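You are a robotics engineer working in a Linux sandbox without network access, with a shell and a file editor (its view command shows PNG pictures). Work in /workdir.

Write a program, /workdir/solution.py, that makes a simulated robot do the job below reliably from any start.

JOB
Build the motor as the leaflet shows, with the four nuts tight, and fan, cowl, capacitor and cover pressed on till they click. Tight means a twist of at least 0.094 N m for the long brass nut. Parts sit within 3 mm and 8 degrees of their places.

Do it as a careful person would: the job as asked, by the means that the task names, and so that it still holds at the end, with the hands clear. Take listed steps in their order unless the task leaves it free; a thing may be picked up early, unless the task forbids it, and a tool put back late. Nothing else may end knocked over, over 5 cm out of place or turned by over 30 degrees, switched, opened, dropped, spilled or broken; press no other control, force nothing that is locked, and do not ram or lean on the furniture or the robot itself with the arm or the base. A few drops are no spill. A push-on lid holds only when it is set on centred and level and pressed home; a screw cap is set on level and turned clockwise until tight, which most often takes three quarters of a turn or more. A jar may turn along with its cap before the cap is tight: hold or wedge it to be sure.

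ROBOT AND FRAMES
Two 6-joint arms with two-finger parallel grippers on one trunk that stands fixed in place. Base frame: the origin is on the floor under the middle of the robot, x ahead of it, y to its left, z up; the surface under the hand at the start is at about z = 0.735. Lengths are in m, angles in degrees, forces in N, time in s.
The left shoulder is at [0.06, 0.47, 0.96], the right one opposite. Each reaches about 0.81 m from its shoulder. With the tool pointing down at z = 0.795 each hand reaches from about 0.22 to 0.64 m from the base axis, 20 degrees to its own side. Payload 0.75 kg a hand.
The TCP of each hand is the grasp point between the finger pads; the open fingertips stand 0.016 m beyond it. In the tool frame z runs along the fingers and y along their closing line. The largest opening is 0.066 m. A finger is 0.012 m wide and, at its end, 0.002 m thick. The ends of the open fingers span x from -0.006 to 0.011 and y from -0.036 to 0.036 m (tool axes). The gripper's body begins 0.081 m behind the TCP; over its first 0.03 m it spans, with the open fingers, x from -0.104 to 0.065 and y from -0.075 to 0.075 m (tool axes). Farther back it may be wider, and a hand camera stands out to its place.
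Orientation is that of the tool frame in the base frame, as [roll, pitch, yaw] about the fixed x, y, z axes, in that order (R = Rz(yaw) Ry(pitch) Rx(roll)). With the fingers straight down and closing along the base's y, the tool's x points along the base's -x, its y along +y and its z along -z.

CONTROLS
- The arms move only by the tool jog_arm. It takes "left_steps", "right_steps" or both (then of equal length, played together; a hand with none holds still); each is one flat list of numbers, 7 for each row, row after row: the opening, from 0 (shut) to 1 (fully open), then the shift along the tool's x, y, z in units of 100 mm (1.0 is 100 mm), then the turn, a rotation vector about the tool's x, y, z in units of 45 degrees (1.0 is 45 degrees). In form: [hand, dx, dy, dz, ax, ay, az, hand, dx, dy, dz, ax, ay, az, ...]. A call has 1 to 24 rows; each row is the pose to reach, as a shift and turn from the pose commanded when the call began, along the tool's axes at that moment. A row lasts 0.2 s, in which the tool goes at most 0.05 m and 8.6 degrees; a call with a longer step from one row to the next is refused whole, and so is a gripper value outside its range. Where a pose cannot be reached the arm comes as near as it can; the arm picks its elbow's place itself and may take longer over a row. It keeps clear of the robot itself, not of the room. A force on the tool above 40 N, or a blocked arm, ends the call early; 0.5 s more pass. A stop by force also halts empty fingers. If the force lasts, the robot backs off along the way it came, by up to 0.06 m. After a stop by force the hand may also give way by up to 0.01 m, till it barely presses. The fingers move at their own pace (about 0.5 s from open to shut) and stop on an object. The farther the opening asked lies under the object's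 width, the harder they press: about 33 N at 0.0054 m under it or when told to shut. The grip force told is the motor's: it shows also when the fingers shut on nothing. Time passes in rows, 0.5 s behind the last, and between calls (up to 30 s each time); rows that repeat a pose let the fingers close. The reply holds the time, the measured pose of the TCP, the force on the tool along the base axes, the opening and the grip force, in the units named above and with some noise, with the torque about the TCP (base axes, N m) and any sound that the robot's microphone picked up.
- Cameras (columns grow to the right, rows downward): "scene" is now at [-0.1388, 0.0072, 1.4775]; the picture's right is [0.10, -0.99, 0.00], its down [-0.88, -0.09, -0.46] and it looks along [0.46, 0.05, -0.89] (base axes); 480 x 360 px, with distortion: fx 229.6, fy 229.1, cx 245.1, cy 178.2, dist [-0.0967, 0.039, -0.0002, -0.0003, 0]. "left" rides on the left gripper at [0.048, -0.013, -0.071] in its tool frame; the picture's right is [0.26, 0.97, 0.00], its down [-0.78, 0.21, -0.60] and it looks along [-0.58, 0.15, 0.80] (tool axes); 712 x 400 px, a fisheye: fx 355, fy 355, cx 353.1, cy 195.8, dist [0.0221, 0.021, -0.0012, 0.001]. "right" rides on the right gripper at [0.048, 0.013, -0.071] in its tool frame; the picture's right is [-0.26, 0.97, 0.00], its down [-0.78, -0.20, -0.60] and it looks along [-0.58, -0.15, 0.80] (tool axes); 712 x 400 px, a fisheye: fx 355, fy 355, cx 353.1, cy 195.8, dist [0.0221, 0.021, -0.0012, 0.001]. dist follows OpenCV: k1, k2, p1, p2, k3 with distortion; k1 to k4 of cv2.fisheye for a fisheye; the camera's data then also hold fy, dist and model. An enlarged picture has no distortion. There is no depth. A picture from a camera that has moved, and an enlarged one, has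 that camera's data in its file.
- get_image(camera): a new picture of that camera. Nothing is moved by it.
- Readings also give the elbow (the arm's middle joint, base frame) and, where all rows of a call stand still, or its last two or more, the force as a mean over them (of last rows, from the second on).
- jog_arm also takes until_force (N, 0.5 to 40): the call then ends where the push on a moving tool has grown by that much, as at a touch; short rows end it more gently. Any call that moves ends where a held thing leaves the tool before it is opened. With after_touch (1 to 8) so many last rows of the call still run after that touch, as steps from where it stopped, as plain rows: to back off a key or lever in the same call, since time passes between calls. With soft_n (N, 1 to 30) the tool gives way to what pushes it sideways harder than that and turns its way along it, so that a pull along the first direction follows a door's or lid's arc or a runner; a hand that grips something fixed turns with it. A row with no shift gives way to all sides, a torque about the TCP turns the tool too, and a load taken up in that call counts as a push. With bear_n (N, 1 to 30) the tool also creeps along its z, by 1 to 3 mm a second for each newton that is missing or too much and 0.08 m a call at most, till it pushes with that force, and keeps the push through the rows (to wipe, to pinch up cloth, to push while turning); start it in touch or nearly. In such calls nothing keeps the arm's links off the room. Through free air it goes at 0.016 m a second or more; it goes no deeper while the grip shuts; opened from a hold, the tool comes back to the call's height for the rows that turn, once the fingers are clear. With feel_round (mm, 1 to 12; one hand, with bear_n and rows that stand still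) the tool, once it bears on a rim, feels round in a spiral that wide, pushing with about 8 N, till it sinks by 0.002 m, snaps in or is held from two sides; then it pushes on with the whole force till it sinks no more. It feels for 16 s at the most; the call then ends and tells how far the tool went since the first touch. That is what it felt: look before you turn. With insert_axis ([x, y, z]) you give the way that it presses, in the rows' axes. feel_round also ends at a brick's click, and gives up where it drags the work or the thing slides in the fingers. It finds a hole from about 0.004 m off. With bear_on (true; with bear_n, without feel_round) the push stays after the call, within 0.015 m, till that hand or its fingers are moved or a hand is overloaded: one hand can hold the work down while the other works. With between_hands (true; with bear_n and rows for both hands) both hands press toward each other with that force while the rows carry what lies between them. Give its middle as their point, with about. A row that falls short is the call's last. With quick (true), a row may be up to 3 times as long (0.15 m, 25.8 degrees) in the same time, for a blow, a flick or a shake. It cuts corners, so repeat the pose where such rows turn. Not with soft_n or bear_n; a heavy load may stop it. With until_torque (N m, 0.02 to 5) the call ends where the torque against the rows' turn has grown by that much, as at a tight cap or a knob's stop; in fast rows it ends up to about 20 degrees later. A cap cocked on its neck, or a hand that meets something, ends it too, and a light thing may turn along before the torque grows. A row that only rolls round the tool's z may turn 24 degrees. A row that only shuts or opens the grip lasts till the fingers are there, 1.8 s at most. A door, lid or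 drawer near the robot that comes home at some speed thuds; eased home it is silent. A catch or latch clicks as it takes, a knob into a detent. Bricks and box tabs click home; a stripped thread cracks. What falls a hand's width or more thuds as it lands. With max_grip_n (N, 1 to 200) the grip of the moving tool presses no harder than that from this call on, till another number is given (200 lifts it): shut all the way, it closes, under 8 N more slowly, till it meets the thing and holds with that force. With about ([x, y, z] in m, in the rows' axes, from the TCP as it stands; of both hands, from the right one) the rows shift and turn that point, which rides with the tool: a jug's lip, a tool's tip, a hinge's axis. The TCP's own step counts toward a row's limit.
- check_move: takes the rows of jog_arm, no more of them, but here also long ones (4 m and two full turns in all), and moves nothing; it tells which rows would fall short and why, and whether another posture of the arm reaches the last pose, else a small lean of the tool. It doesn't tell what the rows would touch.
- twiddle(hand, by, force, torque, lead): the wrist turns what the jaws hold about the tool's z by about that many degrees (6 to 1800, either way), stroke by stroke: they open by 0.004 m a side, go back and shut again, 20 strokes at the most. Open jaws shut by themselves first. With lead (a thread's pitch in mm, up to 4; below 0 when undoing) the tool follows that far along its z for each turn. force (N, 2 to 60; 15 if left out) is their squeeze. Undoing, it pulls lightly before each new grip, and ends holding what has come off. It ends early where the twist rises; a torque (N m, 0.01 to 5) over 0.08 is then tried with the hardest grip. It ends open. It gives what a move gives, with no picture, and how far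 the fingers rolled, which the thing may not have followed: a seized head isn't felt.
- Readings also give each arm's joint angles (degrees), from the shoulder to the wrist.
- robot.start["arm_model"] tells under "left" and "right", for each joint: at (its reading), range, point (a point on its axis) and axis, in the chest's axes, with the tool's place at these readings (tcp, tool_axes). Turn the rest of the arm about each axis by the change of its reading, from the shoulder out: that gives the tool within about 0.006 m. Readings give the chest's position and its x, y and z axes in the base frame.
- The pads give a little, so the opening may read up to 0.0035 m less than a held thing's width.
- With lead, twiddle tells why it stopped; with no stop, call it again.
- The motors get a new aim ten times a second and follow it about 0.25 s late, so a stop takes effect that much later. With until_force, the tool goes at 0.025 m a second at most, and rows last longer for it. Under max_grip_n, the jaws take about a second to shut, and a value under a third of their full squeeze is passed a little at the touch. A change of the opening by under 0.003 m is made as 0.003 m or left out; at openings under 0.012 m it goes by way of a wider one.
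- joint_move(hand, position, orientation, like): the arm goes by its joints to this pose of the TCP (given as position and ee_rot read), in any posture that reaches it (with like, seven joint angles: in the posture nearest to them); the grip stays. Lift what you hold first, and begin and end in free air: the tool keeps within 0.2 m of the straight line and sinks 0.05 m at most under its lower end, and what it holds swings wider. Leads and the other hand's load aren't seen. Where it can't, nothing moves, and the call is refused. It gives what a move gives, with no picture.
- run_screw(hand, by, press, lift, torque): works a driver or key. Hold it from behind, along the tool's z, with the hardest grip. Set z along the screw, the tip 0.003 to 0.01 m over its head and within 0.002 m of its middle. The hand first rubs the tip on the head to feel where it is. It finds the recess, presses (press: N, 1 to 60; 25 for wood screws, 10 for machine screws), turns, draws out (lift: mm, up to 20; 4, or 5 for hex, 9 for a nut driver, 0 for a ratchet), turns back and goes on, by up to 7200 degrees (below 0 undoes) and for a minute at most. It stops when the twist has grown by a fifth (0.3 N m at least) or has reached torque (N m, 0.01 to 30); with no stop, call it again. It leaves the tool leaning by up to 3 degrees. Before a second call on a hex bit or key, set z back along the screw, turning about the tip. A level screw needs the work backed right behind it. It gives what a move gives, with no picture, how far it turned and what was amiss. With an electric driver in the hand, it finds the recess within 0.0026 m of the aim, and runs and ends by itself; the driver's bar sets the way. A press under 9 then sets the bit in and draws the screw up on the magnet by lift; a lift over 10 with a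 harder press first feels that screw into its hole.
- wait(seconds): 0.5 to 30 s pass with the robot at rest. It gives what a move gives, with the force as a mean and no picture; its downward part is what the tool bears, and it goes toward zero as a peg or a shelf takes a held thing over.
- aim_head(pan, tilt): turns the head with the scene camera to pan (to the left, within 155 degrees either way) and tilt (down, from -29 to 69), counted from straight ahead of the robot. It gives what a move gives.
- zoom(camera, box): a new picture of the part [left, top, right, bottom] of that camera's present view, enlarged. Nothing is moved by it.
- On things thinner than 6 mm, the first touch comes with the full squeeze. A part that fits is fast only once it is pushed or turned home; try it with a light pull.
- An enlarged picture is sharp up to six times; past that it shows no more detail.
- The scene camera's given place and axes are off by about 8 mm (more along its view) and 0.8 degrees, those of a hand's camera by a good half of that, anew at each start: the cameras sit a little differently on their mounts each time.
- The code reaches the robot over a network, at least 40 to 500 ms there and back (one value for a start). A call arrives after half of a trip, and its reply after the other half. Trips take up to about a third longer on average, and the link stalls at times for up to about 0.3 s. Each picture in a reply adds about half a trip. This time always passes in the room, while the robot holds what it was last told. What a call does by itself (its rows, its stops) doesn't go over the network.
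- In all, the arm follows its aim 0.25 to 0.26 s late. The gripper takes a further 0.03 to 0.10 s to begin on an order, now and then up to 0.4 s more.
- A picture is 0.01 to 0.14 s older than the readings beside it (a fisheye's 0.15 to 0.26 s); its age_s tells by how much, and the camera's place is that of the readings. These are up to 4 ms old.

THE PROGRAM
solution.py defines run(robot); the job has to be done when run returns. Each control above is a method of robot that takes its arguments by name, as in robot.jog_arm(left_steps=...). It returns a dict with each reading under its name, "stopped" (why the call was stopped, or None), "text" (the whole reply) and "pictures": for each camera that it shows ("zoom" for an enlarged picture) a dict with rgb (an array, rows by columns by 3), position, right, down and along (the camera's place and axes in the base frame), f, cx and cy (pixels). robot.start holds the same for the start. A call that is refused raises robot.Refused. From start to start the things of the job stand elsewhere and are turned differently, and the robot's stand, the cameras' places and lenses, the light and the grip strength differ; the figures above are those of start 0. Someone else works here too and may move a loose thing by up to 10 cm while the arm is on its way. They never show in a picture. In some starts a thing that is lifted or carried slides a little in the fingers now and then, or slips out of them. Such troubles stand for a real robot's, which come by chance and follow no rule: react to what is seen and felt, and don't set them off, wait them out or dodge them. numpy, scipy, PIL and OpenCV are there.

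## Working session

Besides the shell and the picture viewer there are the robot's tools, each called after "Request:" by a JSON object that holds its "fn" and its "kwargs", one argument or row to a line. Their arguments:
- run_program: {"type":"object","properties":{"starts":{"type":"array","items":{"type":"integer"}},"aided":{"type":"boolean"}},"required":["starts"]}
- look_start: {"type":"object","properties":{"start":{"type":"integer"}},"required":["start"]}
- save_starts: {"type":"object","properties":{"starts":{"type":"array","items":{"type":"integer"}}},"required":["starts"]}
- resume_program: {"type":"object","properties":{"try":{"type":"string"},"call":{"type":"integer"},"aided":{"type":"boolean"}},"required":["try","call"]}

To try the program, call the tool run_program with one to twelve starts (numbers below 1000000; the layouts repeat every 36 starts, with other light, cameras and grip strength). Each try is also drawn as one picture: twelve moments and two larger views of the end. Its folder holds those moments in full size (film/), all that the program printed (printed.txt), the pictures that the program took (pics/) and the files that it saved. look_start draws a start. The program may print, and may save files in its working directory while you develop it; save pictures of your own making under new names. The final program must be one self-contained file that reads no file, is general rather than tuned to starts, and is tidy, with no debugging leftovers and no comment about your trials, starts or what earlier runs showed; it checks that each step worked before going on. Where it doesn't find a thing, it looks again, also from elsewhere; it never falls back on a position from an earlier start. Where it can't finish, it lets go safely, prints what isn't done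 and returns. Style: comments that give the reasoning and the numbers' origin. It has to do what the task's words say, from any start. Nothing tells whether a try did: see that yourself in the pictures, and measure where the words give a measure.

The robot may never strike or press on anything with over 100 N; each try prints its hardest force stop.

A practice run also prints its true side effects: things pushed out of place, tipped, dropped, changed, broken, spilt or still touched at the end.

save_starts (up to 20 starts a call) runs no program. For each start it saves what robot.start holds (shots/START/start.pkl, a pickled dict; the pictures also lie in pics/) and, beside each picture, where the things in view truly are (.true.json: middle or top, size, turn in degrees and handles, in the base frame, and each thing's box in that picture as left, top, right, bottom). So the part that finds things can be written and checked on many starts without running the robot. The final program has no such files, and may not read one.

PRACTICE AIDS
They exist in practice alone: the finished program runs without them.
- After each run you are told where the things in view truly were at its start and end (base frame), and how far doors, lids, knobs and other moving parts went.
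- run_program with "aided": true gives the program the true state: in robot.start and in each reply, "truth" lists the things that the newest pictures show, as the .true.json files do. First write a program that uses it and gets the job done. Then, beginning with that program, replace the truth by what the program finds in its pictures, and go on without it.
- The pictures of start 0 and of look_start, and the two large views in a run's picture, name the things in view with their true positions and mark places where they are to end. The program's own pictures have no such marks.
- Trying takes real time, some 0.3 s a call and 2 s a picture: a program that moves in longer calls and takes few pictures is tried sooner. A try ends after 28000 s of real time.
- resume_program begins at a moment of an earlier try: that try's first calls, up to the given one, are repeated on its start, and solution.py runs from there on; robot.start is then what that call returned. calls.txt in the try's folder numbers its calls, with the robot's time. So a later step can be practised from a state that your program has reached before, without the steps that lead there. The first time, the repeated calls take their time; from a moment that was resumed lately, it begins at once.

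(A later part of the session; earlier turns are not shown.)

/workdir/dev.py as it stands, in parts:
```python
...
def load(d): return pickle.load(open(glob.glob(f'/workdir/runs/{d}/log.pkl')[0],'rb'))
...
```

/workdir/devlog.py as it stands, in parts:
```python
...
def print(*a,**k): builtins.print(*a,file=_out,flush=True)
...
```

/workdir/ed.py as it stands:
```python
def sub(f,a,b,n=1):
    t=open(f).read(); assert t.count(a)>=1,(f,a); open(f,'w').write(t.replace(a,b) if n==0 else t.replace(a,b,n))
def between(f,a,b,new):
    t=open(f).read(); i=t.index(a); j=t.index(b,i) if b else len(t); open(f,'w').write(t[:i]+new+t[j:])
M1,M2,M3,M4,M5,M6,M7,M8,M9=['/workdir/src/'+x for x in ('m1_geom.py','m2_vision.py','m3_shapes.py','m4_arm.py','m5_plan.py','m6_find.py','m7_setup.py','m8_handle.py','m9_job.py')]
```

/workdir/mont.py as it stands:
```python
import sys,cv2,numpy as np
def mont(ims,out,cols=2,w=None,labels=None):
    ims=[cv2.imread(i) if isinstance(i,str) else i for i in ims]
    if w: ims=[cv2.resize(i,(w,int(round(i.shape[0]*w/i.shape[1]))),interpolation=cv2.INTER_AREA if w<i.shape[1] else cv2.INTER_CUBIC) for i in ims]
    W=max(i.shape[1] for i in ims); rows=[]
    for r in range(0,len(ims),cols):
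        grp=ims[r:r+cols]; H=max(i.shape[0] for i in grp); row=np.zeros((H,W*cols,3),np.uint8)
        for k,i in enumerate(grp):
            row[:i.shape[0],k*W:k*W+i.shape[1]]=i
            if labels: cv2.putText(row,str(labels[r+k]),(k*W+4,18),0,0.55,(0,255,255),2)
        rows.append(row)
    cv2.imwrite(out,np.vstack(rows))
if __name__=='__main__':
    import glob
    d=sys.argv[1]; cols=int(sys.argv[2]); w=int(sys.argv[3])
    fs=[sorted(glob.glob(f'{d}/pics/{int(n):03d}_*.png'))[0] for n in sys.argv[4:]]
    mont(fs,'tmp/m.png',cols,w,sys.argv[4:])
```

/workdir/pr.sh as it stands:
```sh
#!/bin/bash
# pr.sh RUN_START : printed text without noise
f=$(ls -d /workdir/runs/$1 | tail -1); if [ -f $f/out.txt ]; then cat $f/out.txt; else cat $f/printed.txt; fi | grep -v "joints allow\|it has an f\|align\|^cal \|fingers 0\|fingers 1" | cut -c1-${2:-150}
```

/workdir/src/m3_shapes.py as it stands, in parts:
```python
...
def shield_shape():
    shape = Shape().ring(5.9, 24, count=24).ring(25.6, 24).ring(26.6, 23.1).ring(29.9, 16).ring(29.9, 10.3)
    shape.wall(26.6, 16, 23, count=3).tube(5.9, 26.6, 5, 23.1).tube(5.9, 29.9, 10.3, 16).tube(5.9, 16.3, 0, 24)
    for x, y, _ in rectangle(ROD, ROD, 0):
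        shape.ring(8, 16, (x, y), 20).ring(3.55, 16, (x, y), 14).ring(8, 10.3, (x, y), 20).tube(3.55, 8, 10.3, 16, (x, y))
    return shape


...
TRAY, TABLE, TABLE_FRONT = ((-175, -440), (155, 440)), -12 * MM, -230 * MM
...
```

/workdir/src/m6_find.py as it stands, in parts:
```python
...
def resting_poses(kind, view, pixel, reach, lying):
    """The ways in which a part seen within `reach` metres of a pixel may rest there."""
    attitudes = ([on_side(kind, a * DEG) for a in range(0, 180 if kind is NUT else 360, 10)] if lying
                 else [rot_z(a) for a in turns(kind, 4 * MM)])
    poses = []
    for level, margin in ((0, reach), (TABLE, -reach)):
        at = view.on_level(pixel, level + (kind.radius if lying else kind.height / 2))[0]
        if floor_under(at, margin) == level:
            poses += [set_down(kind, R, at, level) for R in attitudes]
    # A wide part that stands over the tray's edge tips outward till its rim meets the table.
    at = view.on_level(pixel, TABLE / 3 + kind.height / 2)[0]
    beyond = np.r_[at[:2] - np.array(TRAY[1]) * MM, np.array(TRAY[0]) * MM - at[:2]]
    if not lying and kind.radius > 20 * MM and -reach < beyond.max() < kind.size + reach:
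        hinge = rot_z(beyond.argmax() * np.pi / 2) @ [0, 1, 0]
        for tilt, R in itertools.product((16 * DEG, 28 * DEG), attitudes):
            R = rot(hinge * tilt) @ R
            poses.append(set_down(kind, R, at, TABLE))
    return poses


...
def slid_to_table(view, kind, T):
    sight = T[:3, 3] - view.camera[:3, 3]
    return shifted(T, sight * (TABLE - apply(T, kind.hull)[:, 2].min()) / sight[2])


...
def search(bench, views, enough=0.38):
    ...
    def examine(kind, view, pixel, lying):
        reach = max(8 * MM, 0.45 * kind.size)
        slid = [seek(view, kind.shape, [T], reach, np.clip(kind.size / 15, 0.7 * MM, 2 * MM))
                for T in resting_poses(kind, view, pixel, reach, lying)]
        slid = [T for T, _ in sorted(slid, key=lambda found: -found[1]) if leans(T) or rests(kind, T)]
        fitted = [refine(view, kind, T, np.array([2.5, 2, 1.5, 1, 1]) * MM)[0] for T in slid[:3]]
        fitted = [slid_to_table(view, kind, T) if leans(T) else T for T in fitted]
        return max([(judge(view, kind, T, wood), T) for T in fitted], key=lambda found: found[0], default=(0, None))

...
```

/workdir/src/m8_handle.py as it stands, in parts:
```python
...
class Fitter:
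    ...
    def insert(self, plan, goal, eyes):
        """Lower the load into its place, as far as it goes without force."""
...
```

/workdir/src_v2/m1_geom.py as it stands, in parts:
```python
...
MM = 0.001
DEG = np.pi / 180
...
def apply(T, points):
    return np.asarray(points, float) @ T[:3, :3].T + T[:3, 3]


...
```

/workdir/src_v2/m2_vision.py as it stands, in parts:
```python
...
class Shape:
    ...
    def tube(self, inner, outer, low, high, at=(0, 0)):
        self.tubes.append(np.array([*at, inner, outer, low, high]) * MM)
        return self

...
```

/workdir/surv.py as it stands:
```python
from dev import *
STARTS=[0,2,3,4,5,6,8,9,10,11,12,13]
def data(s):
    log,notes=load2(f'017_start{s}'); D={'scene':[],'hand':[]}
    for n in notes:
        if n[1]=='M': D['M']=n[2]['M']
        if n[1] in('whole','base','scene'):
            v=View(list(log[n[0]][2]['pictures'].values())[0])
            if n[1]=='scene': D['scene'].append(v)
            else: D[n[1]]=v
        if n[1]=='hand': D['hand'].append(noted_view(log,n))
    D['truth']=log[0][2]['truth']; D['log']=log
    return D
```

View /workdir/tmp/m.png

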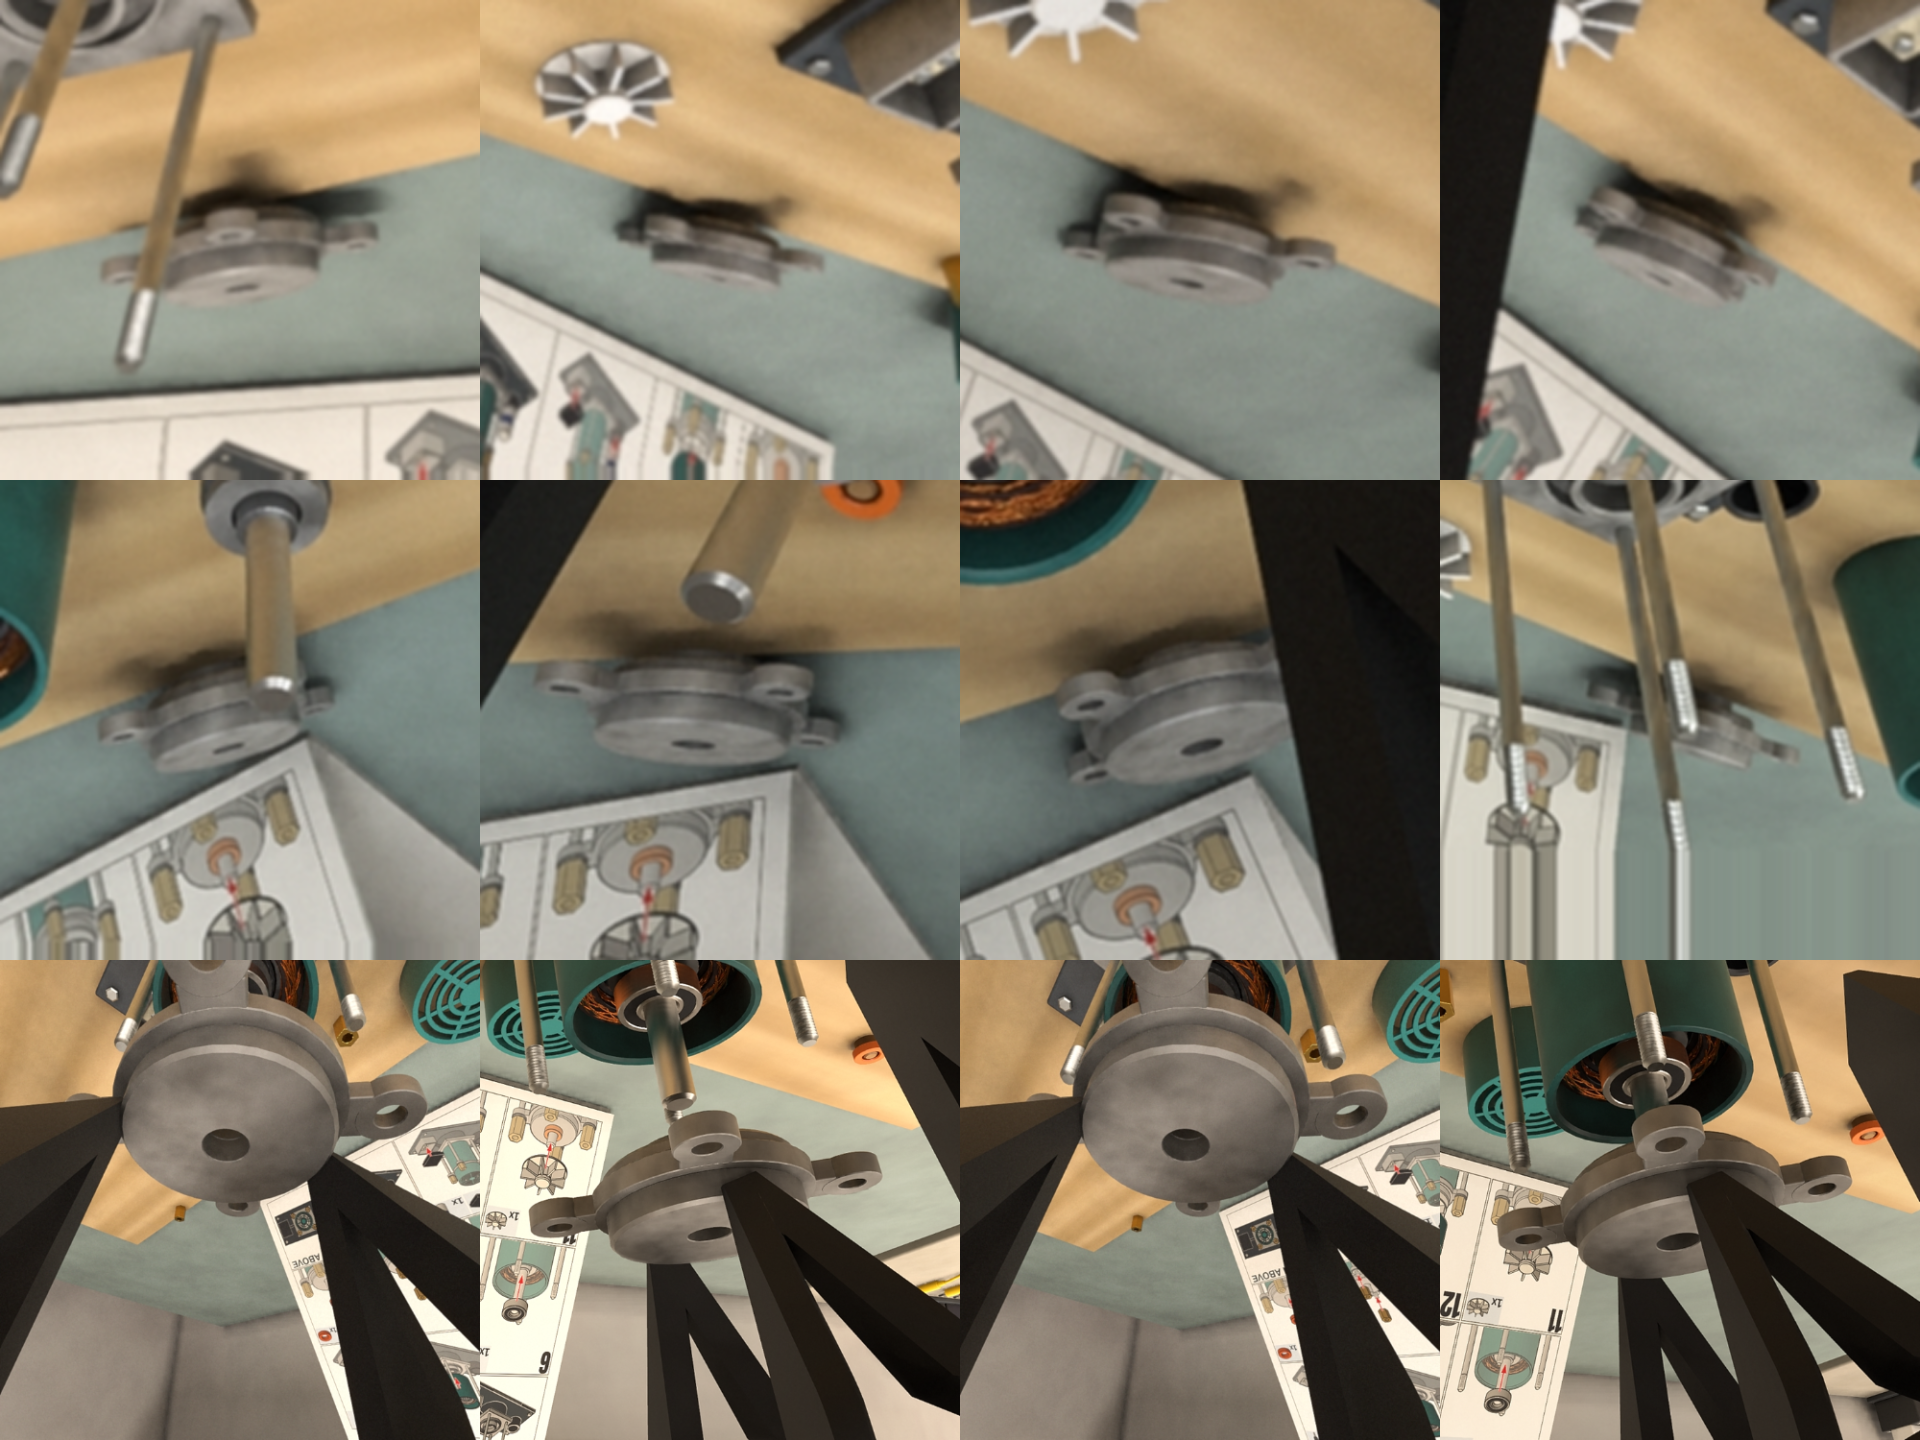

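```bash
cd /workdir && python3 - <<'EOF'
from ed import *
sub(M3,'.tube(5.9, 26.6, 5, 23.1)','.tube(5.9, 26.6, 3, 23.1)')
sub(M6,'(16 * DEG, 28 * DEG)','np.array([14, 22, 30]) * DEG')
sub(M6,'slid[:3]','slid[:6]')
sub(M6,'''(TABLE - apply(T, kind.hull)[:, 2].min()) / sight[2])''','''(TABLE + 1 * MM - apply(T, kind.hull)[:, 2].min()) / sight[2])''')
EOF
python3 tmp/f2.py 0 2 8 v | grep "top e" | awk '$1!="try" || $5+0>0.2'; python3 - <<'EOF'
import sys; sys.path.insert(0,'/workdir')
from surv import *
D=data(0); print([ (np.array(x['centre'])-D['M'],x['yaw']) for x in D['truth'] if 'shield' in x['name']])
mont([v.rgb[:,:,::-1] for v in D['hand']],'tmp/m.png',4,480)
EOF
```

```text
    try top end shield 0.23 [0.23 0.41] [ 128.21 -254.89    5.9 ] 33
    try top end shield 0.23 [0.23 0.49] [-163.53   46.8    -0.04] 0
    try top end shield 0.27 [0.27 0.48] [-156.13   44.85   -0.2 ] 0
start 0 9s 14s missing ['top end shield']
    try top end shield 0.42 [0.42 0.64] [161.61 -21.21  -2.26] 23
    stato 0.88 e0 | cowl 0.46 e-1 t19 | cover 0.85 e-1 | top e 0.42 e1 t23 z-2 | fan 0.54 e1 | rotor 0.65 e1 | nut 0.71 e0 | nut 0.70 e0 | nut 0.69 e0 | nut 0.63 e1 t90 z-6 | H:capac 0.66 e-1
    try top end shield 0.34 [0.34 0.54] [159.47 212.82  -0.85] 24
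start 8 9s 11s missing ['top end shield']
[(array([-0.17,  0.05,  0.01]), -162.0)]
```

View /workdir/tmp/m.png

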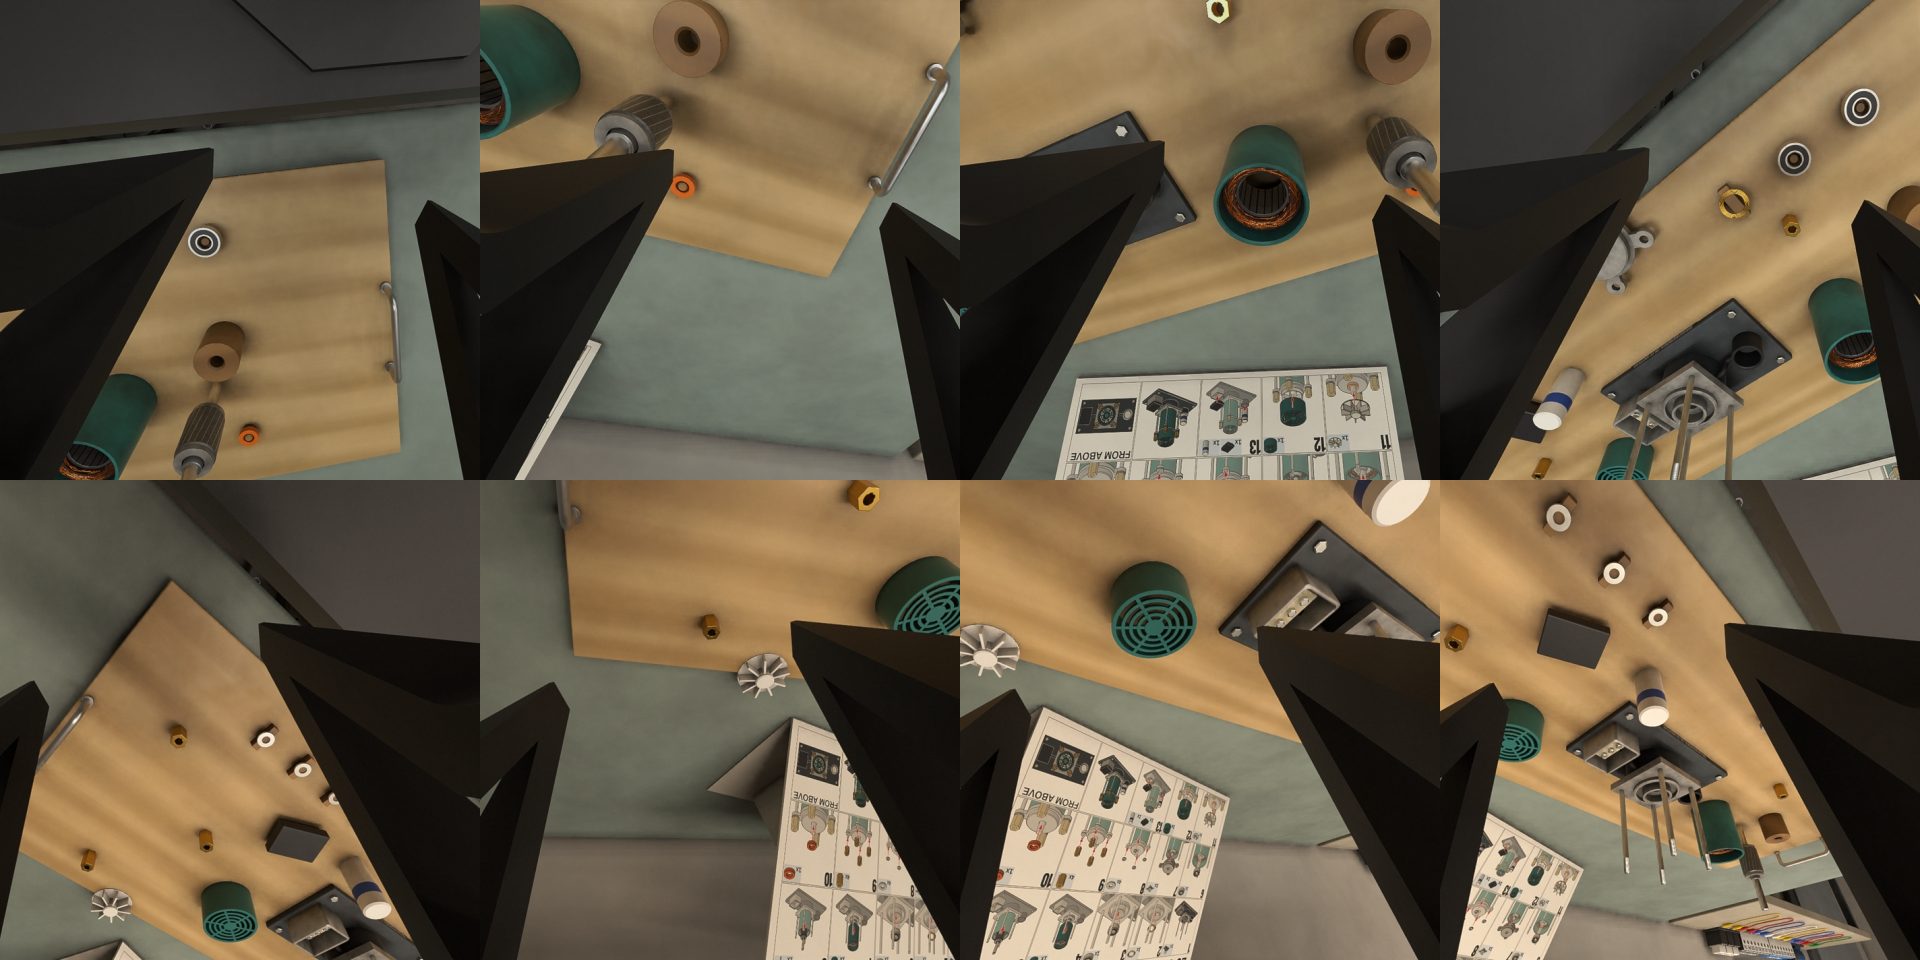

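```bash
cd /workdir && python3 - <<'EOF'
from ed import *
sub(M6,'max(8 * MM, 0.45 * kind.size)','max(9 * MM, 0.6 * kind.size)')
EOF
python3 tmp/f2.py 2 13 v | grep "capac" | awk '$1!="try" || $3+0>0.05';  python3 tmp/f2.py
```

```text
    try capacitor 0.36 [0.73 0.02] [-104.02 -112.06    0.02] 0
    try capacitor 0.66 [0.66 0.06] [-104.73 -112.     -0.15] 1
    stato 0.88 e0 | cowl 0.46 e-1 t19 | cover 0.85 e-1 | top e 0.42 e1 t23 z-2 | fan 0.54 e1 | rotor 0.65 e1 | nut 0.71 e0 | nut 0.70 e0 | nut 0.69 e0 | nut 0.63 e1 t90 z-6 | H:capac 0.66 e-1
    try capacitor 0.71 [0.71 0.05] [-147.7   -93.2     0.04] 0
    stato 0.82 e2 | cowl 0.64 e-1 | cover 0.92 e-1 | top e 0.52 e0 | fan 0.53 e1 | rotor 0.66 e1 | capac 0.71 e-1 | nut 0.63 e0 z-12 | nut 0.60 e1 | nut 0.59 e1 | nut 0.58 e0 z-12
start 0 12s 0s missing []
    stato 0.88 e0 | cowl 0.74 e-1 | cover 0.88 e-1 | top e 0.60 e0 | fan 0.61 e1 | rotor 0.65 e0 | capac 0.72 e-1 | nut 0.74 e0 | nut 0.73 e1 | nut 0.72 e1 | nut 0.72 e1
start 2 13s 1s missing []
    stato 0.88 e0 | cowl 0.46 e-1 t19 | cover 0.85 e-1 | top e 0.42 e1 t23 z-2 | fan 0.54 e1 | rotor 0.65 e1 | nut 0.71 e0 | nut 0.70 e0 | nut 0.69 e0 | nut 0.63 e1 t90 z-6 | H:capac 0.66 e-1
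start 3 11s 0s missing []
    stato 0.80 e2 | cowl 0.60 e-1 | cover 0.92 e-1 | top e 0.52 e0 | fan 0.62 e0 | rotor 0.41 e336 t89 | capac 0.72 e-1 | nut 0.68 e0 | nut 0.66 e0 | nut 0.64 e0 z-12 | nut 0.63 e0
start 4 11s 0s missing []
    stato 0.81 e1 | cowl 0.56 e-1 | cover 0.89 e-1 | top e 0.62 e0 | fan 0.71 e0 | rotor 0.65 e0 | capac 0.70 e-1 | nut 0.72 e0 | nut 0.72 e1 | nut 0.68 e1 | nut 0.67 e1
start 5 12s 0s missing []
    stato 0.88 e1 | cowl 0.68 e-1 | cover 0.89 e-1 | top e 0.53 e1 | fan 0.58 e0 | rotor 0.63 e1 | capac 0.56 e-1 t91 | nut 0.72 e0 | nut 0.69 e0 | nut 0.58 e0 | nut 0.57 e1 t90 z-6
start 6 14s 0s missing []
    stato 0.80 e2 t22 | cowl 0.76 e1 | cover 0.84 e-1 | top e 0.57 e0 | fan 0.60 e0 | rotor 0.68 e0 | capac 0.69 e-1 | nut 0.76 e0 | nut 0.71 e0 t90 z-6 | nut 0.68 e1 | nut 0.68 e199
start 8 10s 12s missing ['top end shield']
    stato 0.85 e1 | cowl 0.70 e-1 | cover 0.88 e-1 | fan 0.57 e0 | rotor 0.67 e0 | capac 0.73 e-1 | nut 0.75 e0 | nut 0.70 e1 | nut 0.69 e0 | nut 0.59 e1 z-12
start 9 10s 0s missing []
    stato 0.79 e2 | cowl 0.75 e-1 | cover 0.84 e-1 | top e 0.61 e0 | fan 0.59 e1 | rotor 0.68 e0 | capac 0.74 e-1 | nut 0.73 e0 | nut 0.66 e0 | nut 0.66 e0 | nut 0.63 e1
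start 10 11s 0s missing []
    stato 0.85 e1 | cowl 0.74 e1 | cover 0.68 e-1 | top e 0.61 e0 | fan 0.67 e0 | rotor 0.69 e0 | capac 0.71 e-1 | nut 0.76 e219 | nut 0.75 e0 | nut 0.63 e0 | nut 0.61 e0
start 11 9s 1s missing []
    stato 0.85 e1 | cowl 0.56 e4 | cover 0.83 e-1 | top e 0.56 e0 | fan 0.58 e0 | rotor 0.66 e0 | capac 0.74 e-1 | nut 0.69 e1 | nut 0.69 e258 | nut 0.69 e0 | H:nut 0.65 e1 t89 z-6
start 12 12s 0s missing []
    stato 0.84 e1 | cowl 0.58 e-1 | cover 0.85 e-1 | top e 0.59 e0 | fan 0.48 e3 t21 z-2 | rotor 0.67 e1 | capac 0.65 e-1 | nut 0.72 e0 | nut 0.65 e1 | nut 0.62 e0 | nut 0.61 e0
start 13 10s 0s missing []
    stato 0.82 e2 | cowl 0.64 e-1 | cover 0.92 e-1 | top e 0.52 e0 | fan 0.53 e1 | rotor 0.66 e1 | capac 0.71 e-1 | nut 0.63 e0 z-12 | nut 0.60 e1 | nut 0.59 e1 | nut 0.58 e0 z-12
```

```bash
cd /workdir && for s in 0 1 7 10 14 16 19; do echo "== $s"; ./pr.sh 016_start$s 120 | grep -E "^[0-9]+ |=>|tamp|TROUBLE|clicked" | tr '\n' ';' | sed 's/heading//g; s/  */ /g; s/; => gap/ →/g'; echo; done; ./pr.sh 016_start1 170 | awk '/^16 /,0' | head -70
```

```text
== 0
17 capacitor left lean 5 -75 cost 0.1 t 90; clicked False → -0.2;18 cover right lean 5 90 cost 0.2 t 177; clicked False → 1.1;0 wave spring left lean 40 -135 cost 6.0 t 253 → -0.4;1 bearing left lean 40 -135 cost 5.3 t 348 → -0.2;2 stator left lean 5 -83 cost 0.1 t 440 → 0.1;3 rotor left lean 10 -53 cost 0.1 t 537 → 0.3;4 bearing left lean 0 -60 cost 0.1 t 616 → -0.1;5 top end shield left lean 15 -22 cost 1.1 t 693;TROUBLE no clear way for the left hand;
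== 1
0 wave spring left lean 40 -45 cost 5.8 t 66 → -0.1;1 bearing left lean 40 -45 cost 6.2 t 118 → -0.2;2 stator left lean 30 0 cost 2.4 t 181 → 1.5;3 rotor left lean 25 -45 cost 1.0 t 235 → 0.2;4 bearing left lean 20 -45 cost 1.1 t 294 → -0.1;5 top end shield left lean 20 -68 cost 0.9 t 359;TROUBLE the left arm was stopped: stopped in row 3 (left hand): the held thing left the tool; the commanded pose is now ;
== 7
0 wave spring left lean 45 -38 cost 5.5 t 84 → -0.1;1 bearing left lean 45 -38 cost 5.0 t 170 → -0.2;2 stator right lean 40 -0 cost 3.6 t 279 → 0.1;3 rotor left lean 50 -38 cost 5.2 t 356 → 0.1;4 bearing left lean 45 -45 cost 4.0 t 490 → -0.2;5 top end shield left lean 45 -23 cost 9.9 t 580 → -0.0;6 washer right lean 40 45 cost 2.9 t 693 → None;10 nut right lean 45 68 cost 4.2 t 782;TROUBLE out of the right arm's reach;14 slinger ring left lean 45 -45 cost 4.5 t 804 → -0.4;15 fan right lean 30 45 cost 1.2 t 870;TROUBLE the fingers missed the fan;16 cowl right lean 30 38 cost 1.3 t 896; clicked False;TROUBLE the right arm was stopped: stopped in row 4 (right hand): the held thing left the tool; the commanded pose is no;
== 10
0 wave spring left lean 35 -45 cost 6.5 t 69 → -0.1;1 bearing left lean 35 -45 cost 6.7 t 126 → -0.1;2 stator left lean 25 -0 cost 1.8 t 218 → 0.1;3 rotor left lean 25 -45 cost 0.7 t 269 → 0.3;4 bearing left lean 20 -45 cost 1.2 t 327 → -0.0;5 top end shield left lean 20 -23 cost 0.6 t 391 → -0.2;6 washer left lean 30 7 cost 3.1 t 443 → -0.2;10 nut left lean 20 -15 cost 1.1 t 500 → None;14 slinger ring left lean 20 -45 cost 0.7 t 820;TROUBLE the slinger ring does not go in;15 fan right lean 35 52 cost 2.2 t 948; clicked False; tamp False → None;16 cowl right lean 40 53 cost 2.6 t 1042; clicked False; tamp False → None;
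== 14
0 wave spring right lean 35 45 cost 7.9 t 72 → -0.2;1 bearing left lean 40 -45 cost 6.4 t 126 → -0.2;2 stator left lean 25 -90 cost 2.3 t 190 → 0.0;3 rotor left lean 30 -53 cost 1.4 t 256 → 0.2;4 bearing left lean 20 -53 cost 1.1 t 324 → 0.1;5 top end shield left lean 25 -23 cost 1.0 t 388 → -0.0;6 washer right lean 30 45 cost 2.0 t 470 → -0.3;10 nut left lean 20 -22 cost 0.8 t 528 → None;14 slinger ring left lean 20 -53 cost 0.9 t 844;TROUBLE the slinger ring does not go in;15 fan left lean 25 -38 cost 1.0 t 975; clicked False; tamp False → 1.2;
== 16
0 wave spring left lean 40 -45 cost 3.7 t 66 → -0.3;1 bearing left lean 40 -45 cost 4.2 t 129 → -0.2;2 stator right lean 30 90 cost 1.9 t 232 → 0.1;3 rotor left lean 45 -68 cost 3.8 t 296 → 0.2;4 bearing left lean 40 -53 cost 2.8 t 357 → 0.1;5 top end shield left lean 40 -75 cost 4.0 t 430 → 0.2;8 washer right lean 10 45 cost 0.3 t 507 → -0.6;12 nut right lean 10 75 cost 0.2 t 552 → -0.7;14 slinger ring left lean 40 -53 cost 3.2 t 841;TROUBLE the slinger ring does not go in;15 fan right lean 20 45 cost 0.8 t 957; clicked False; tamp False → 0.3;
== 19
0 wave spring left lean 40 -45 cost 3.3 t 67 → -0.2;1 bearing left lean 40 -45 cost 3.4 t 119;TROUBLE the left arm was stopped: stopped in row 4 (left hand): the held thing left the tool; the commanded pose is now ;
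```

```bash
cd /workdir && ./pr.sh 016_start0 140 | awk '/^17 /,/^0 wave/' | grep -v "at grasp\|width" | head -60; ./pr.sh 016_start10 140 | awk '/^16 /,0' | grep -v "at grasp\|width"| head -50; ./pr.sh 016_start19 160 | tail -22
```

```text
17 capacitor left lean 5 heading -75 cost 0.1 t 90
   measure 0.94 [-0.33  0.02 -0.17] [-0.1 -0.1 -0. ] at [ -80.96 -103.7    -0.17] tilt 0.1
   measure 0.90 [-0.22 -0.25 -0.11] [ 0.02  0.31 -0.  ] at [-0.89 71.07 56.17] tilt 0.4
   measure 0.87 [ 0.12 -0.16 -0.37] [ 0.04 -0.02  0.  ] at [-0.12 72.17 30.18] tilt 0.1
    sink [-0.09 72.14 23.9 ] short -0.3 [1.3, -0.7, 1.0]
    sink [-0.21 72.03 20.  ] short 2.1 [0.0, -0.4, 3.9]
    sink [-0.18 71.68 13.8 ] short -0.2 [0.3, -0.2, 4.0]
    sink [-0.08 71.6  12.24] short 4.4 [-1.5, 1.4, 7.9]
    press 6 [ 0.02 70.68 52.48] [0.1, -0.7, 8.8]
   ! jog_arm {'heard': 'snap'}
    press 12 [-0.   71.22 48.29] [2.5, -2.8, 11.8]
    press 18 [ 0.19 71.21 47.99] [0.7, -1.8, 18.3]
    press 24 [-0.65 72.8  41.39] [3.0, -3.2, 17.2]
    press 30 [-0.88 75.18 31.73] [5.7, -5.5, 18.9]
    press 36 [-1.31 76.65 27.44] [3.2, -3.7, 32.1]
   clicked False
   measure 0.92 [ 0.03  0.1  -0.2 ] [-0.6  -0.76  0.  ] at [ 0.03 72.1   7.8 ] tilt 1.0
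  => gap -0.2
18 cover right lean 5 heading 90 cost 0.2 t 177
   measure 0.99 [ 0.76  0.01 -0.52] [ 0.05 -0.    0.  ] at [ -70.53 -183.94   -0.52] tilt 0.0
   measure 0.85 [ 0.66  0.26 -0.28] [-0.3  -0.14  0.05] at [  0.84 -69.21  64.92] tilt 0.4
   measure 0.83 [-0.59  0.1  -0.07] [ 0.21 -0.05  0.02] at [ -0.81 -70.03  34.73] tilt 0.2
    sink [ -0.49 -69.3   32.92] short 4.2 [0.4, 0.8, 6.4]
    press 6 [ -0.65 -68.89  41.98] [-0.1, -1.6, 7.2]
    press 12 [ -0.71 -69.79  40.78] [2.4, 2.0, 10.6]
    press 18 [ -0.64 -70.81  38.68] [2.6, 1.1, 17.4]
    press 24 [ -0.76 -71.36  36.77] [2.9, 3.5, 21.6]
    press 30 [ -0.46 -72.19  34.06] [3.4, 5.5, 26.0]
    press 32 [ -0.32 -72.16  33.86] [3.0, 4.2, 35.4]
   clicked False
   measure 0.59 [-0.3  -0.87  1.12] [ 0.26 -0.92 -0.02] at [ -0.3  -70.72  28.72] tilt 1.0
  => gap 1.1
0 wave spring left lean 40 heading -135 cost 6.0 t 253
16 cowl right lean 40 heading 53 cost 2.6 t 1042
   measure 0.86 [-0.23  0.34 -0.44] [ 0.11 -0.03 -0.  ] at [  84.77 -217.66   -0.94] tilt 0.1
   measure 0.78 [ 0.3  -0.03 -0.45] [-0.22  0.13  0.  ] at [  1.3   -4.34 172.36] tilt 0.4
   measure 0.72 [-0.22 -0.27  0.62] [-0.06  0.01 -0.  ] at [ -0.25  -0.18 150.49] tilt 0.0
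    sink [ -0.84   0.43 145.69] short 1.2 [1.0, 1.3, 0.7]
    sink [ -0.07  -0.76 137.07] short -2.6 [0.7, 0.7, 1.3]
    sink [  0.06  -0.65 132.67] short 1.6 [1.3, 0.9, 0.5]
    sink [  0.64  -1.67 128.96] short 2.3 [0.9, 0.6, 1.2]
    sink [  2.04  -0.63 127.47] short 4.5 [-1.6, -1.2, 4.9]
    press 6 [  3.31   1.39 150.  ] [3.9, 2.9, 6.9]
    press 12 [  3.81   2.09 147.79] [3.7, 3.0, 13.4]
    press 18 [  4.28   2.21 146.59] [3.2, 2.4, 19.0]
   ! jog_arm {'heard': 'snap'}
    press 24 [  1.02  -1.71 126.43] [4.7, 4.0, 19.0]
    press 30 [  1.1   -1.76 125.42] [2.6, 4.9, 31.9]
   ! jog_arm {'heard': 'pop'}
   clicked False
   measure 0.36 [-0.45 -0.75  5.35] [-0.84  0.17  0.  ] at [ -0.45  -0.75 125.  ] tilt 0.9
    press 6 [ -0.31  -3.47 146.85] [1.9, 1.2, 3.4]
    press 12 [ -0.12  -3.83 145.35] [-2.7, -4.3, 14.0]
    press 18 [ -0.68  -4.07 144.26] [2.1, 3.1, 16.8]
   ! jog_arm {'heard': 'snap'}
    press 24 [ -4.03  -8.25 122.21] [3.0, 4.8, 17.9]
    press 30 [ -3.95  -8.55 121.61] [2.6, 4.8, 27.8]
   tamp False
   measure 0.36 [-0.35 -0.59  2.65] [-0.36  0.12  0.  ] at [ -0.35  -0.59 122.3 ] tilt 0.4
  => gap None
   ! get_image {'taken': ''}
no capacitor
calls 635 real 2437 cpu 57
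    f.let_go(arm,plan.grasp,max(22*MM,goal.entry+14*MM-goal.release if kind is not COWL else 0))
    ~~~~~~~~^^^^^^^^^^^^^^^^^^^^^^^^^^^^^^^^^^^^^^^^^^^^^^^^^^^^^^^^^^^^^^^^^^^^^^^^^^^^^^^^^^^^
  File "solution.py", line 1397, in let_go
    arm.glide(shifted(arm.tool, rise * UP), 6 * MM, hold=1)
    ~~~~~~~~~^^^^^^^^^^^^^^^^^^^^^^^^^^^^^^^^^^^^^^^^^^^^^^
  File "solution.py", line 777, in glide
    self.follow(self.postures([blend(start, T, share) for share in eased(rows)]), hold)
    ~~~~~~~~~~~^^^^^^^^^^^^^^^^^^^^^^^^^^^^^^^^^^^^^^^^^^^^^^^^^^^^^^^^^^^^^^^^^^^^^^^^
  File "solution.py", line 755, in follow
    self.drive(aims + aims[-1:] * hold)
    ~~~~~~~~~~^^^^^^^^^^^^^^^^^^^^^^^^^
  File "solution.py", line 741, in drive
    raise Trouble(f"the {self.side} arm was stopped: {stopped}")
<run_path>.Trouble: the left arm was stopped: stopped in row 4 (left hand): the held thing left the tool; the commanded pose is now the measured one

old)
    ~~~~~~~~~~^^^^^^^^^^^^^^^^^^^^^^^^^
  File "solution.py", line 741, in drive
    raise Trouble(f"the {self.side} arm was stopped: {stopped}")
<run_path>.Trouble: the left arm was stopped: stopped in row 4 (left hand): the held thing left the tool; the commanded pose is now the measured one

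calls 104 real 285 cpu 16
```

```bash
cd /workdir && grep -h "width" runs/016_start7/out.txt | tr '\n' ';'; python3 - <<'EOF'
from dev import *
import collections
c=collections.Counter()
for s in (0,1,7,10,14,16,19):
    log,notes=load(f'016_start{s}')
    for m,k,r in log[1:]:
        if r.get('stopped'): c[r['stopped'][:110]]+=1
        if r.get('heard'): c[(m,r['heard'])]+=1
print(c)
log,notes=load('016_start10')
for m,k,r in log[1:]:
    if r.get('heard'): print(r['text'][-400:]); break
w=[(round(r['left_gripper_width']*1000,1),round(r['right_gripper_width']*1000,1)) for m,k,r in log[1:] if 'left_gripper_width' in r]; print(sorted(set(w))[:8])
EOF
./pr.sh 016_start16 150 | awk '/^12 nut/,/^14 /' | cut -c1-130 | awk 'NR<14 || NR>40'; cat plant2.py | head -40
```

```text
   width 24.3 force 9.9;   width 24.3 force 18.7;   width 59.7 force 33.3;   width 9.4 force 32.9;   width 24.2 force 19.3;   width 52.3 force 33.0;   width 13.4 force 10.0;   width 19.2 force 9.2;   width 0.0 force 15.7;   width 59.0 force 19.4;Counter({('jog_arm', 'snap'): 6, ('jog_arm', 'thud'): 3, 'stopped in row 3 (left hand): the held thing left the tool; the commanded pose is now the measured one': 1, 'stopped in row 4 (right hand): the held thing left the tool; the commanded pose is now the measured one': 1, ('jog_arm', 'pop'): 1, ('wait', 'thud'): 1, 'stopped in row 4 (left hand): the held thing left the tool; the commanded pose is now the measured one': 1})
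.05]
right_ft_torque: [0.0, -0.03, -0.04]
right_gripper_width: 0.066
right_finger_force: 0.1
right_joint angles: [29.5, 38.5, 0.0, 49.2, 38.2, 74.6, -71.4]
right_elbow: [0.263, -0.355, 1.1579]
left joints allow a turn about the tool's z of: [170.0, -170.0]
chest position: [0.0001, -0.0001, 0.96]
chest axes: [[1.0, 0.0, 0.0], [0.0, 1.0, 0.0], [0.0, 0.0, 1.0]]
head pan, tilt: [5.0, 59.4]
heard: thud
[(9.5, 66.0), (12.0, 66.0), (12.3, 66.0), (12.5, 66.0), (13.0, 66.0), (13.5, 66.0), (13.8, 66.0), (15.5, 66.0)]
12 nut right lean 10 heading 75 cost 0.2 t 552
   measure 0.73 [ 0.12 -0.23 -0.21] [-0.08 -0.12  0.31] at [  95.51 -139.7    -0.21] tilt 0.1
   at grasp [ 0.28 -0.36 -0.59] [ 0.08 -0.13 -0.1 ]
   width 12.2 force 33.0
   measure 0.79 [ 0.53  1.35 -0.45] [-0.16  0.5   1.08] at [-27.7  -26.29 158.87] tilt 0.6
   measure 0.72 [ 0.57 -0.4  -0.48] [ 0.7  -1.53 -1.05] at [-27.49 -28.06 135.  ] tilt 1.9
    sink [-26.91 -27.71 129.  ] short -0.0 [-0.3, 1.3, 1.6]
    sink [-27.  -28.  127.4] short 0.4 [0.7, 0.2, 1.5]
    stroke t 598 w 12.2 f 33 [-0.19  0.21 -1.25] [ 0.    0.02 -0.13] roll 0.19 [-4.7, -5.1, -0.1] [-0.06, -0.07, 0.09] 
   measure 0.74 [ 0.57 -0.29 -1.  ] [ 0.56 -0.13  0.54] at [-27.43 -28.29 126.4 ] tilt 0.6
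    stroke t 604 w 12.2 f 32 [-0.89  0.2  -0.85] [-0.03  0.11 -0.03] roll 0.09 [-3.3, -5.0, 0.1] [0.14, 0.04, 0.04] 
    stroke t 610 w 12.2 f 34 [-0.79  0.2  -0.45] [-0.03  0.11 -0.33] roll 0.40 [-4.3, -5.3, 0.1] [0.13, 0.0, 0.05] 
    stroke t 615 w 12.2 f 33 [-0.69  0.4  -0.15] [ 0.03 -0.08 -0.13] roll 0.27 [-5.0, -5.6, 0.7] [0.12, 0.0, 0.05] 
    stroke t 766 w 12.2 f 33 [-0.19  0.19 -0.18] [-0.03  0.11 -0.33] roll 0.33 [-2.6, -3.6, -0.9] [0.14, 0.0, 0.04] 
    stroke t 771 w 12.2 f 33 [-0.39  0.29  0.32] [ 0.    0.02 -0.03] roll 0.07 [-3.9, -5.1, -0.7] [0.13, -0.02, 0.04] 
   measure 0.88 [-0.78  0.16 -2.32] [-0.27  0.52 -0.25] at [-28.78 -27.84 121.65] tilt 0.6
    stroke t 778 w 12.2 f 34 [ 0.41  0.38 -0.59] [ 0.19  0.07 -0.29] roll 0.21 [-5.6, -5.5, 0.9] [0.1, 0.01, 0.08] 
    stroke t 784 w 12.2 f 33 [0.01 0.28 0.21] [ 0.03 -0.08 -0.42] roll 0.50 [-5.2, -5.3, -0.4] [0.08, -0.09, 0.05] 
    stroke t 789 w 12.2 f 33 [-1.19  0.08 -0.19] [-0.12  0.08 -0.14] roll 0.26 [-1.8, -3.9, 0.2] [0.16, 0.01, 0.03] 
    stroke t 795 w 12.2 f 33 [-0.19  0.08 -0.19] [-0.03 -0.2  -0.14] roll 0.30 [-4.4, -5.4, 0.0] [0.11, -0.01, 0.07] 
    stroke t 801 w 12.2 f 32 [-0.59  0.08 -0.49] [ 0.07  0.14 -0.1 ] roll 0.09 [-3.6, -4.2, -0.1] [0.14, -0.01, 0.04] 
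    stroke t 806 w 12.2 f 33 [-0.89 -0.02  0.01] [-0.06 -0.11 -0.44] roll 0.63 [-3.0, -5.2, -0.4] [0.09, -0.05, 0.06] 
    stroke t 812 w 12.2 f 33 [-0.69  0.08  0.21] [-0.12  0.08 -0.44] roll 0.52 [-3.6, -4.0, -0.3] [0.01, 0.04, 0.07] 
    stroke t 818 w 12.2 f 33 [-0.39  0.18 -0.39] [-0.09 -0.01 -0.64] roll 0.77 [-3.2, -4.6, 0.1] [0.02, 0.06, 0.19] 
    stroke t 824 w 13.2 f 33 [-0.19  0.18  0.11] [ 0.16  0.17 -0.89] roll 0.84 [-4.4, -5.8, 0.3] [0.05, 0.01, 0.31] 
    stroke t 830 w 12.2 f 33 [-0.89 -0.12  0.31] [ 0.13  0.27 -0.59] roll 0.52 [-3.7, -5.6, -0.2] [0.11, -0.06, 0.22] 
   measure 0.83 [ 0.31 -0.16 -1.5 ] [0.53 0.8  5.18] at [-27.69 -28.16 120.15] tilt 1.0
    stroke t 836 w 13.9 f 33 [-0.49  0.08 -0.79] [ 0.19  0.07 -0.49] roll 0.50 [-4.9, -5.4, 0.3] [0.01, -0.03, 0.09] 
   measure 0.67 [-0.56  0.44 -0.74] [  1.28   1.97 -11.32] at [-28.56 -27.56 120.91] tilt 2.3
  => gap -0.7
14 slinger ring left lean 40 heading -53 cost 3.2 t 841
from dev import *
from plant import truth,FakeArm
exec(open('exp4.py').read())
for n in map(int,sys.argv[1:]):
    M,t=truth(n); b=Bench(pose(-M)); A=[FakeArm(s,pose(-M)) for s in SHOULDER]
    for k,p in NESTS: b.parts.append(Part(k,pose(np.array(p)*MM,rot_z(55*DEG))))
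    from_truth(b,t,M)
    for k,p,y in ((FAN,(120,-260,0),0),(COWL,(50.8,-160.8,0),0),(CAPACITOR,(-80.9,-102.3,0),0),(COVER,(-70,-183.1,0),114)):
        if not any(q.kind is k for q in b.parts): b.parts.append(Part(k,pose(np.array(p)*MM,rot_z(y*DEG))))
    out=[]; t0=time.time()
    for g in STEPS:
        k=g.kind; c=[p for p in b.parts if p.kind is k and not p.fitted]
        if not c: continue
        pl,p=min([(best_plan(b,A,p,g),p) for p in c],key=lambda x:x[0].cost if x[0] else 1e9)
        if pl: T=g.pose(0,pl.yaw)@pl.grasp.tool; out.append(f"{k.name[:4]} {pl.arm.side[0]}{pl.grasp.lean/DEG:.0f}/{np.degrees(np.arctan2(-T[0,1],T[1,1])):.0f} {pl.cost:.0f}")
        else: out.append(k.name[:4]+' NONE')
        p.pose=g.pose(g.home,0); p.fitted=True
    print(n,M[:2],'%.0fs'%(time.time()-t0),' | '.join(out),flush=True)
```

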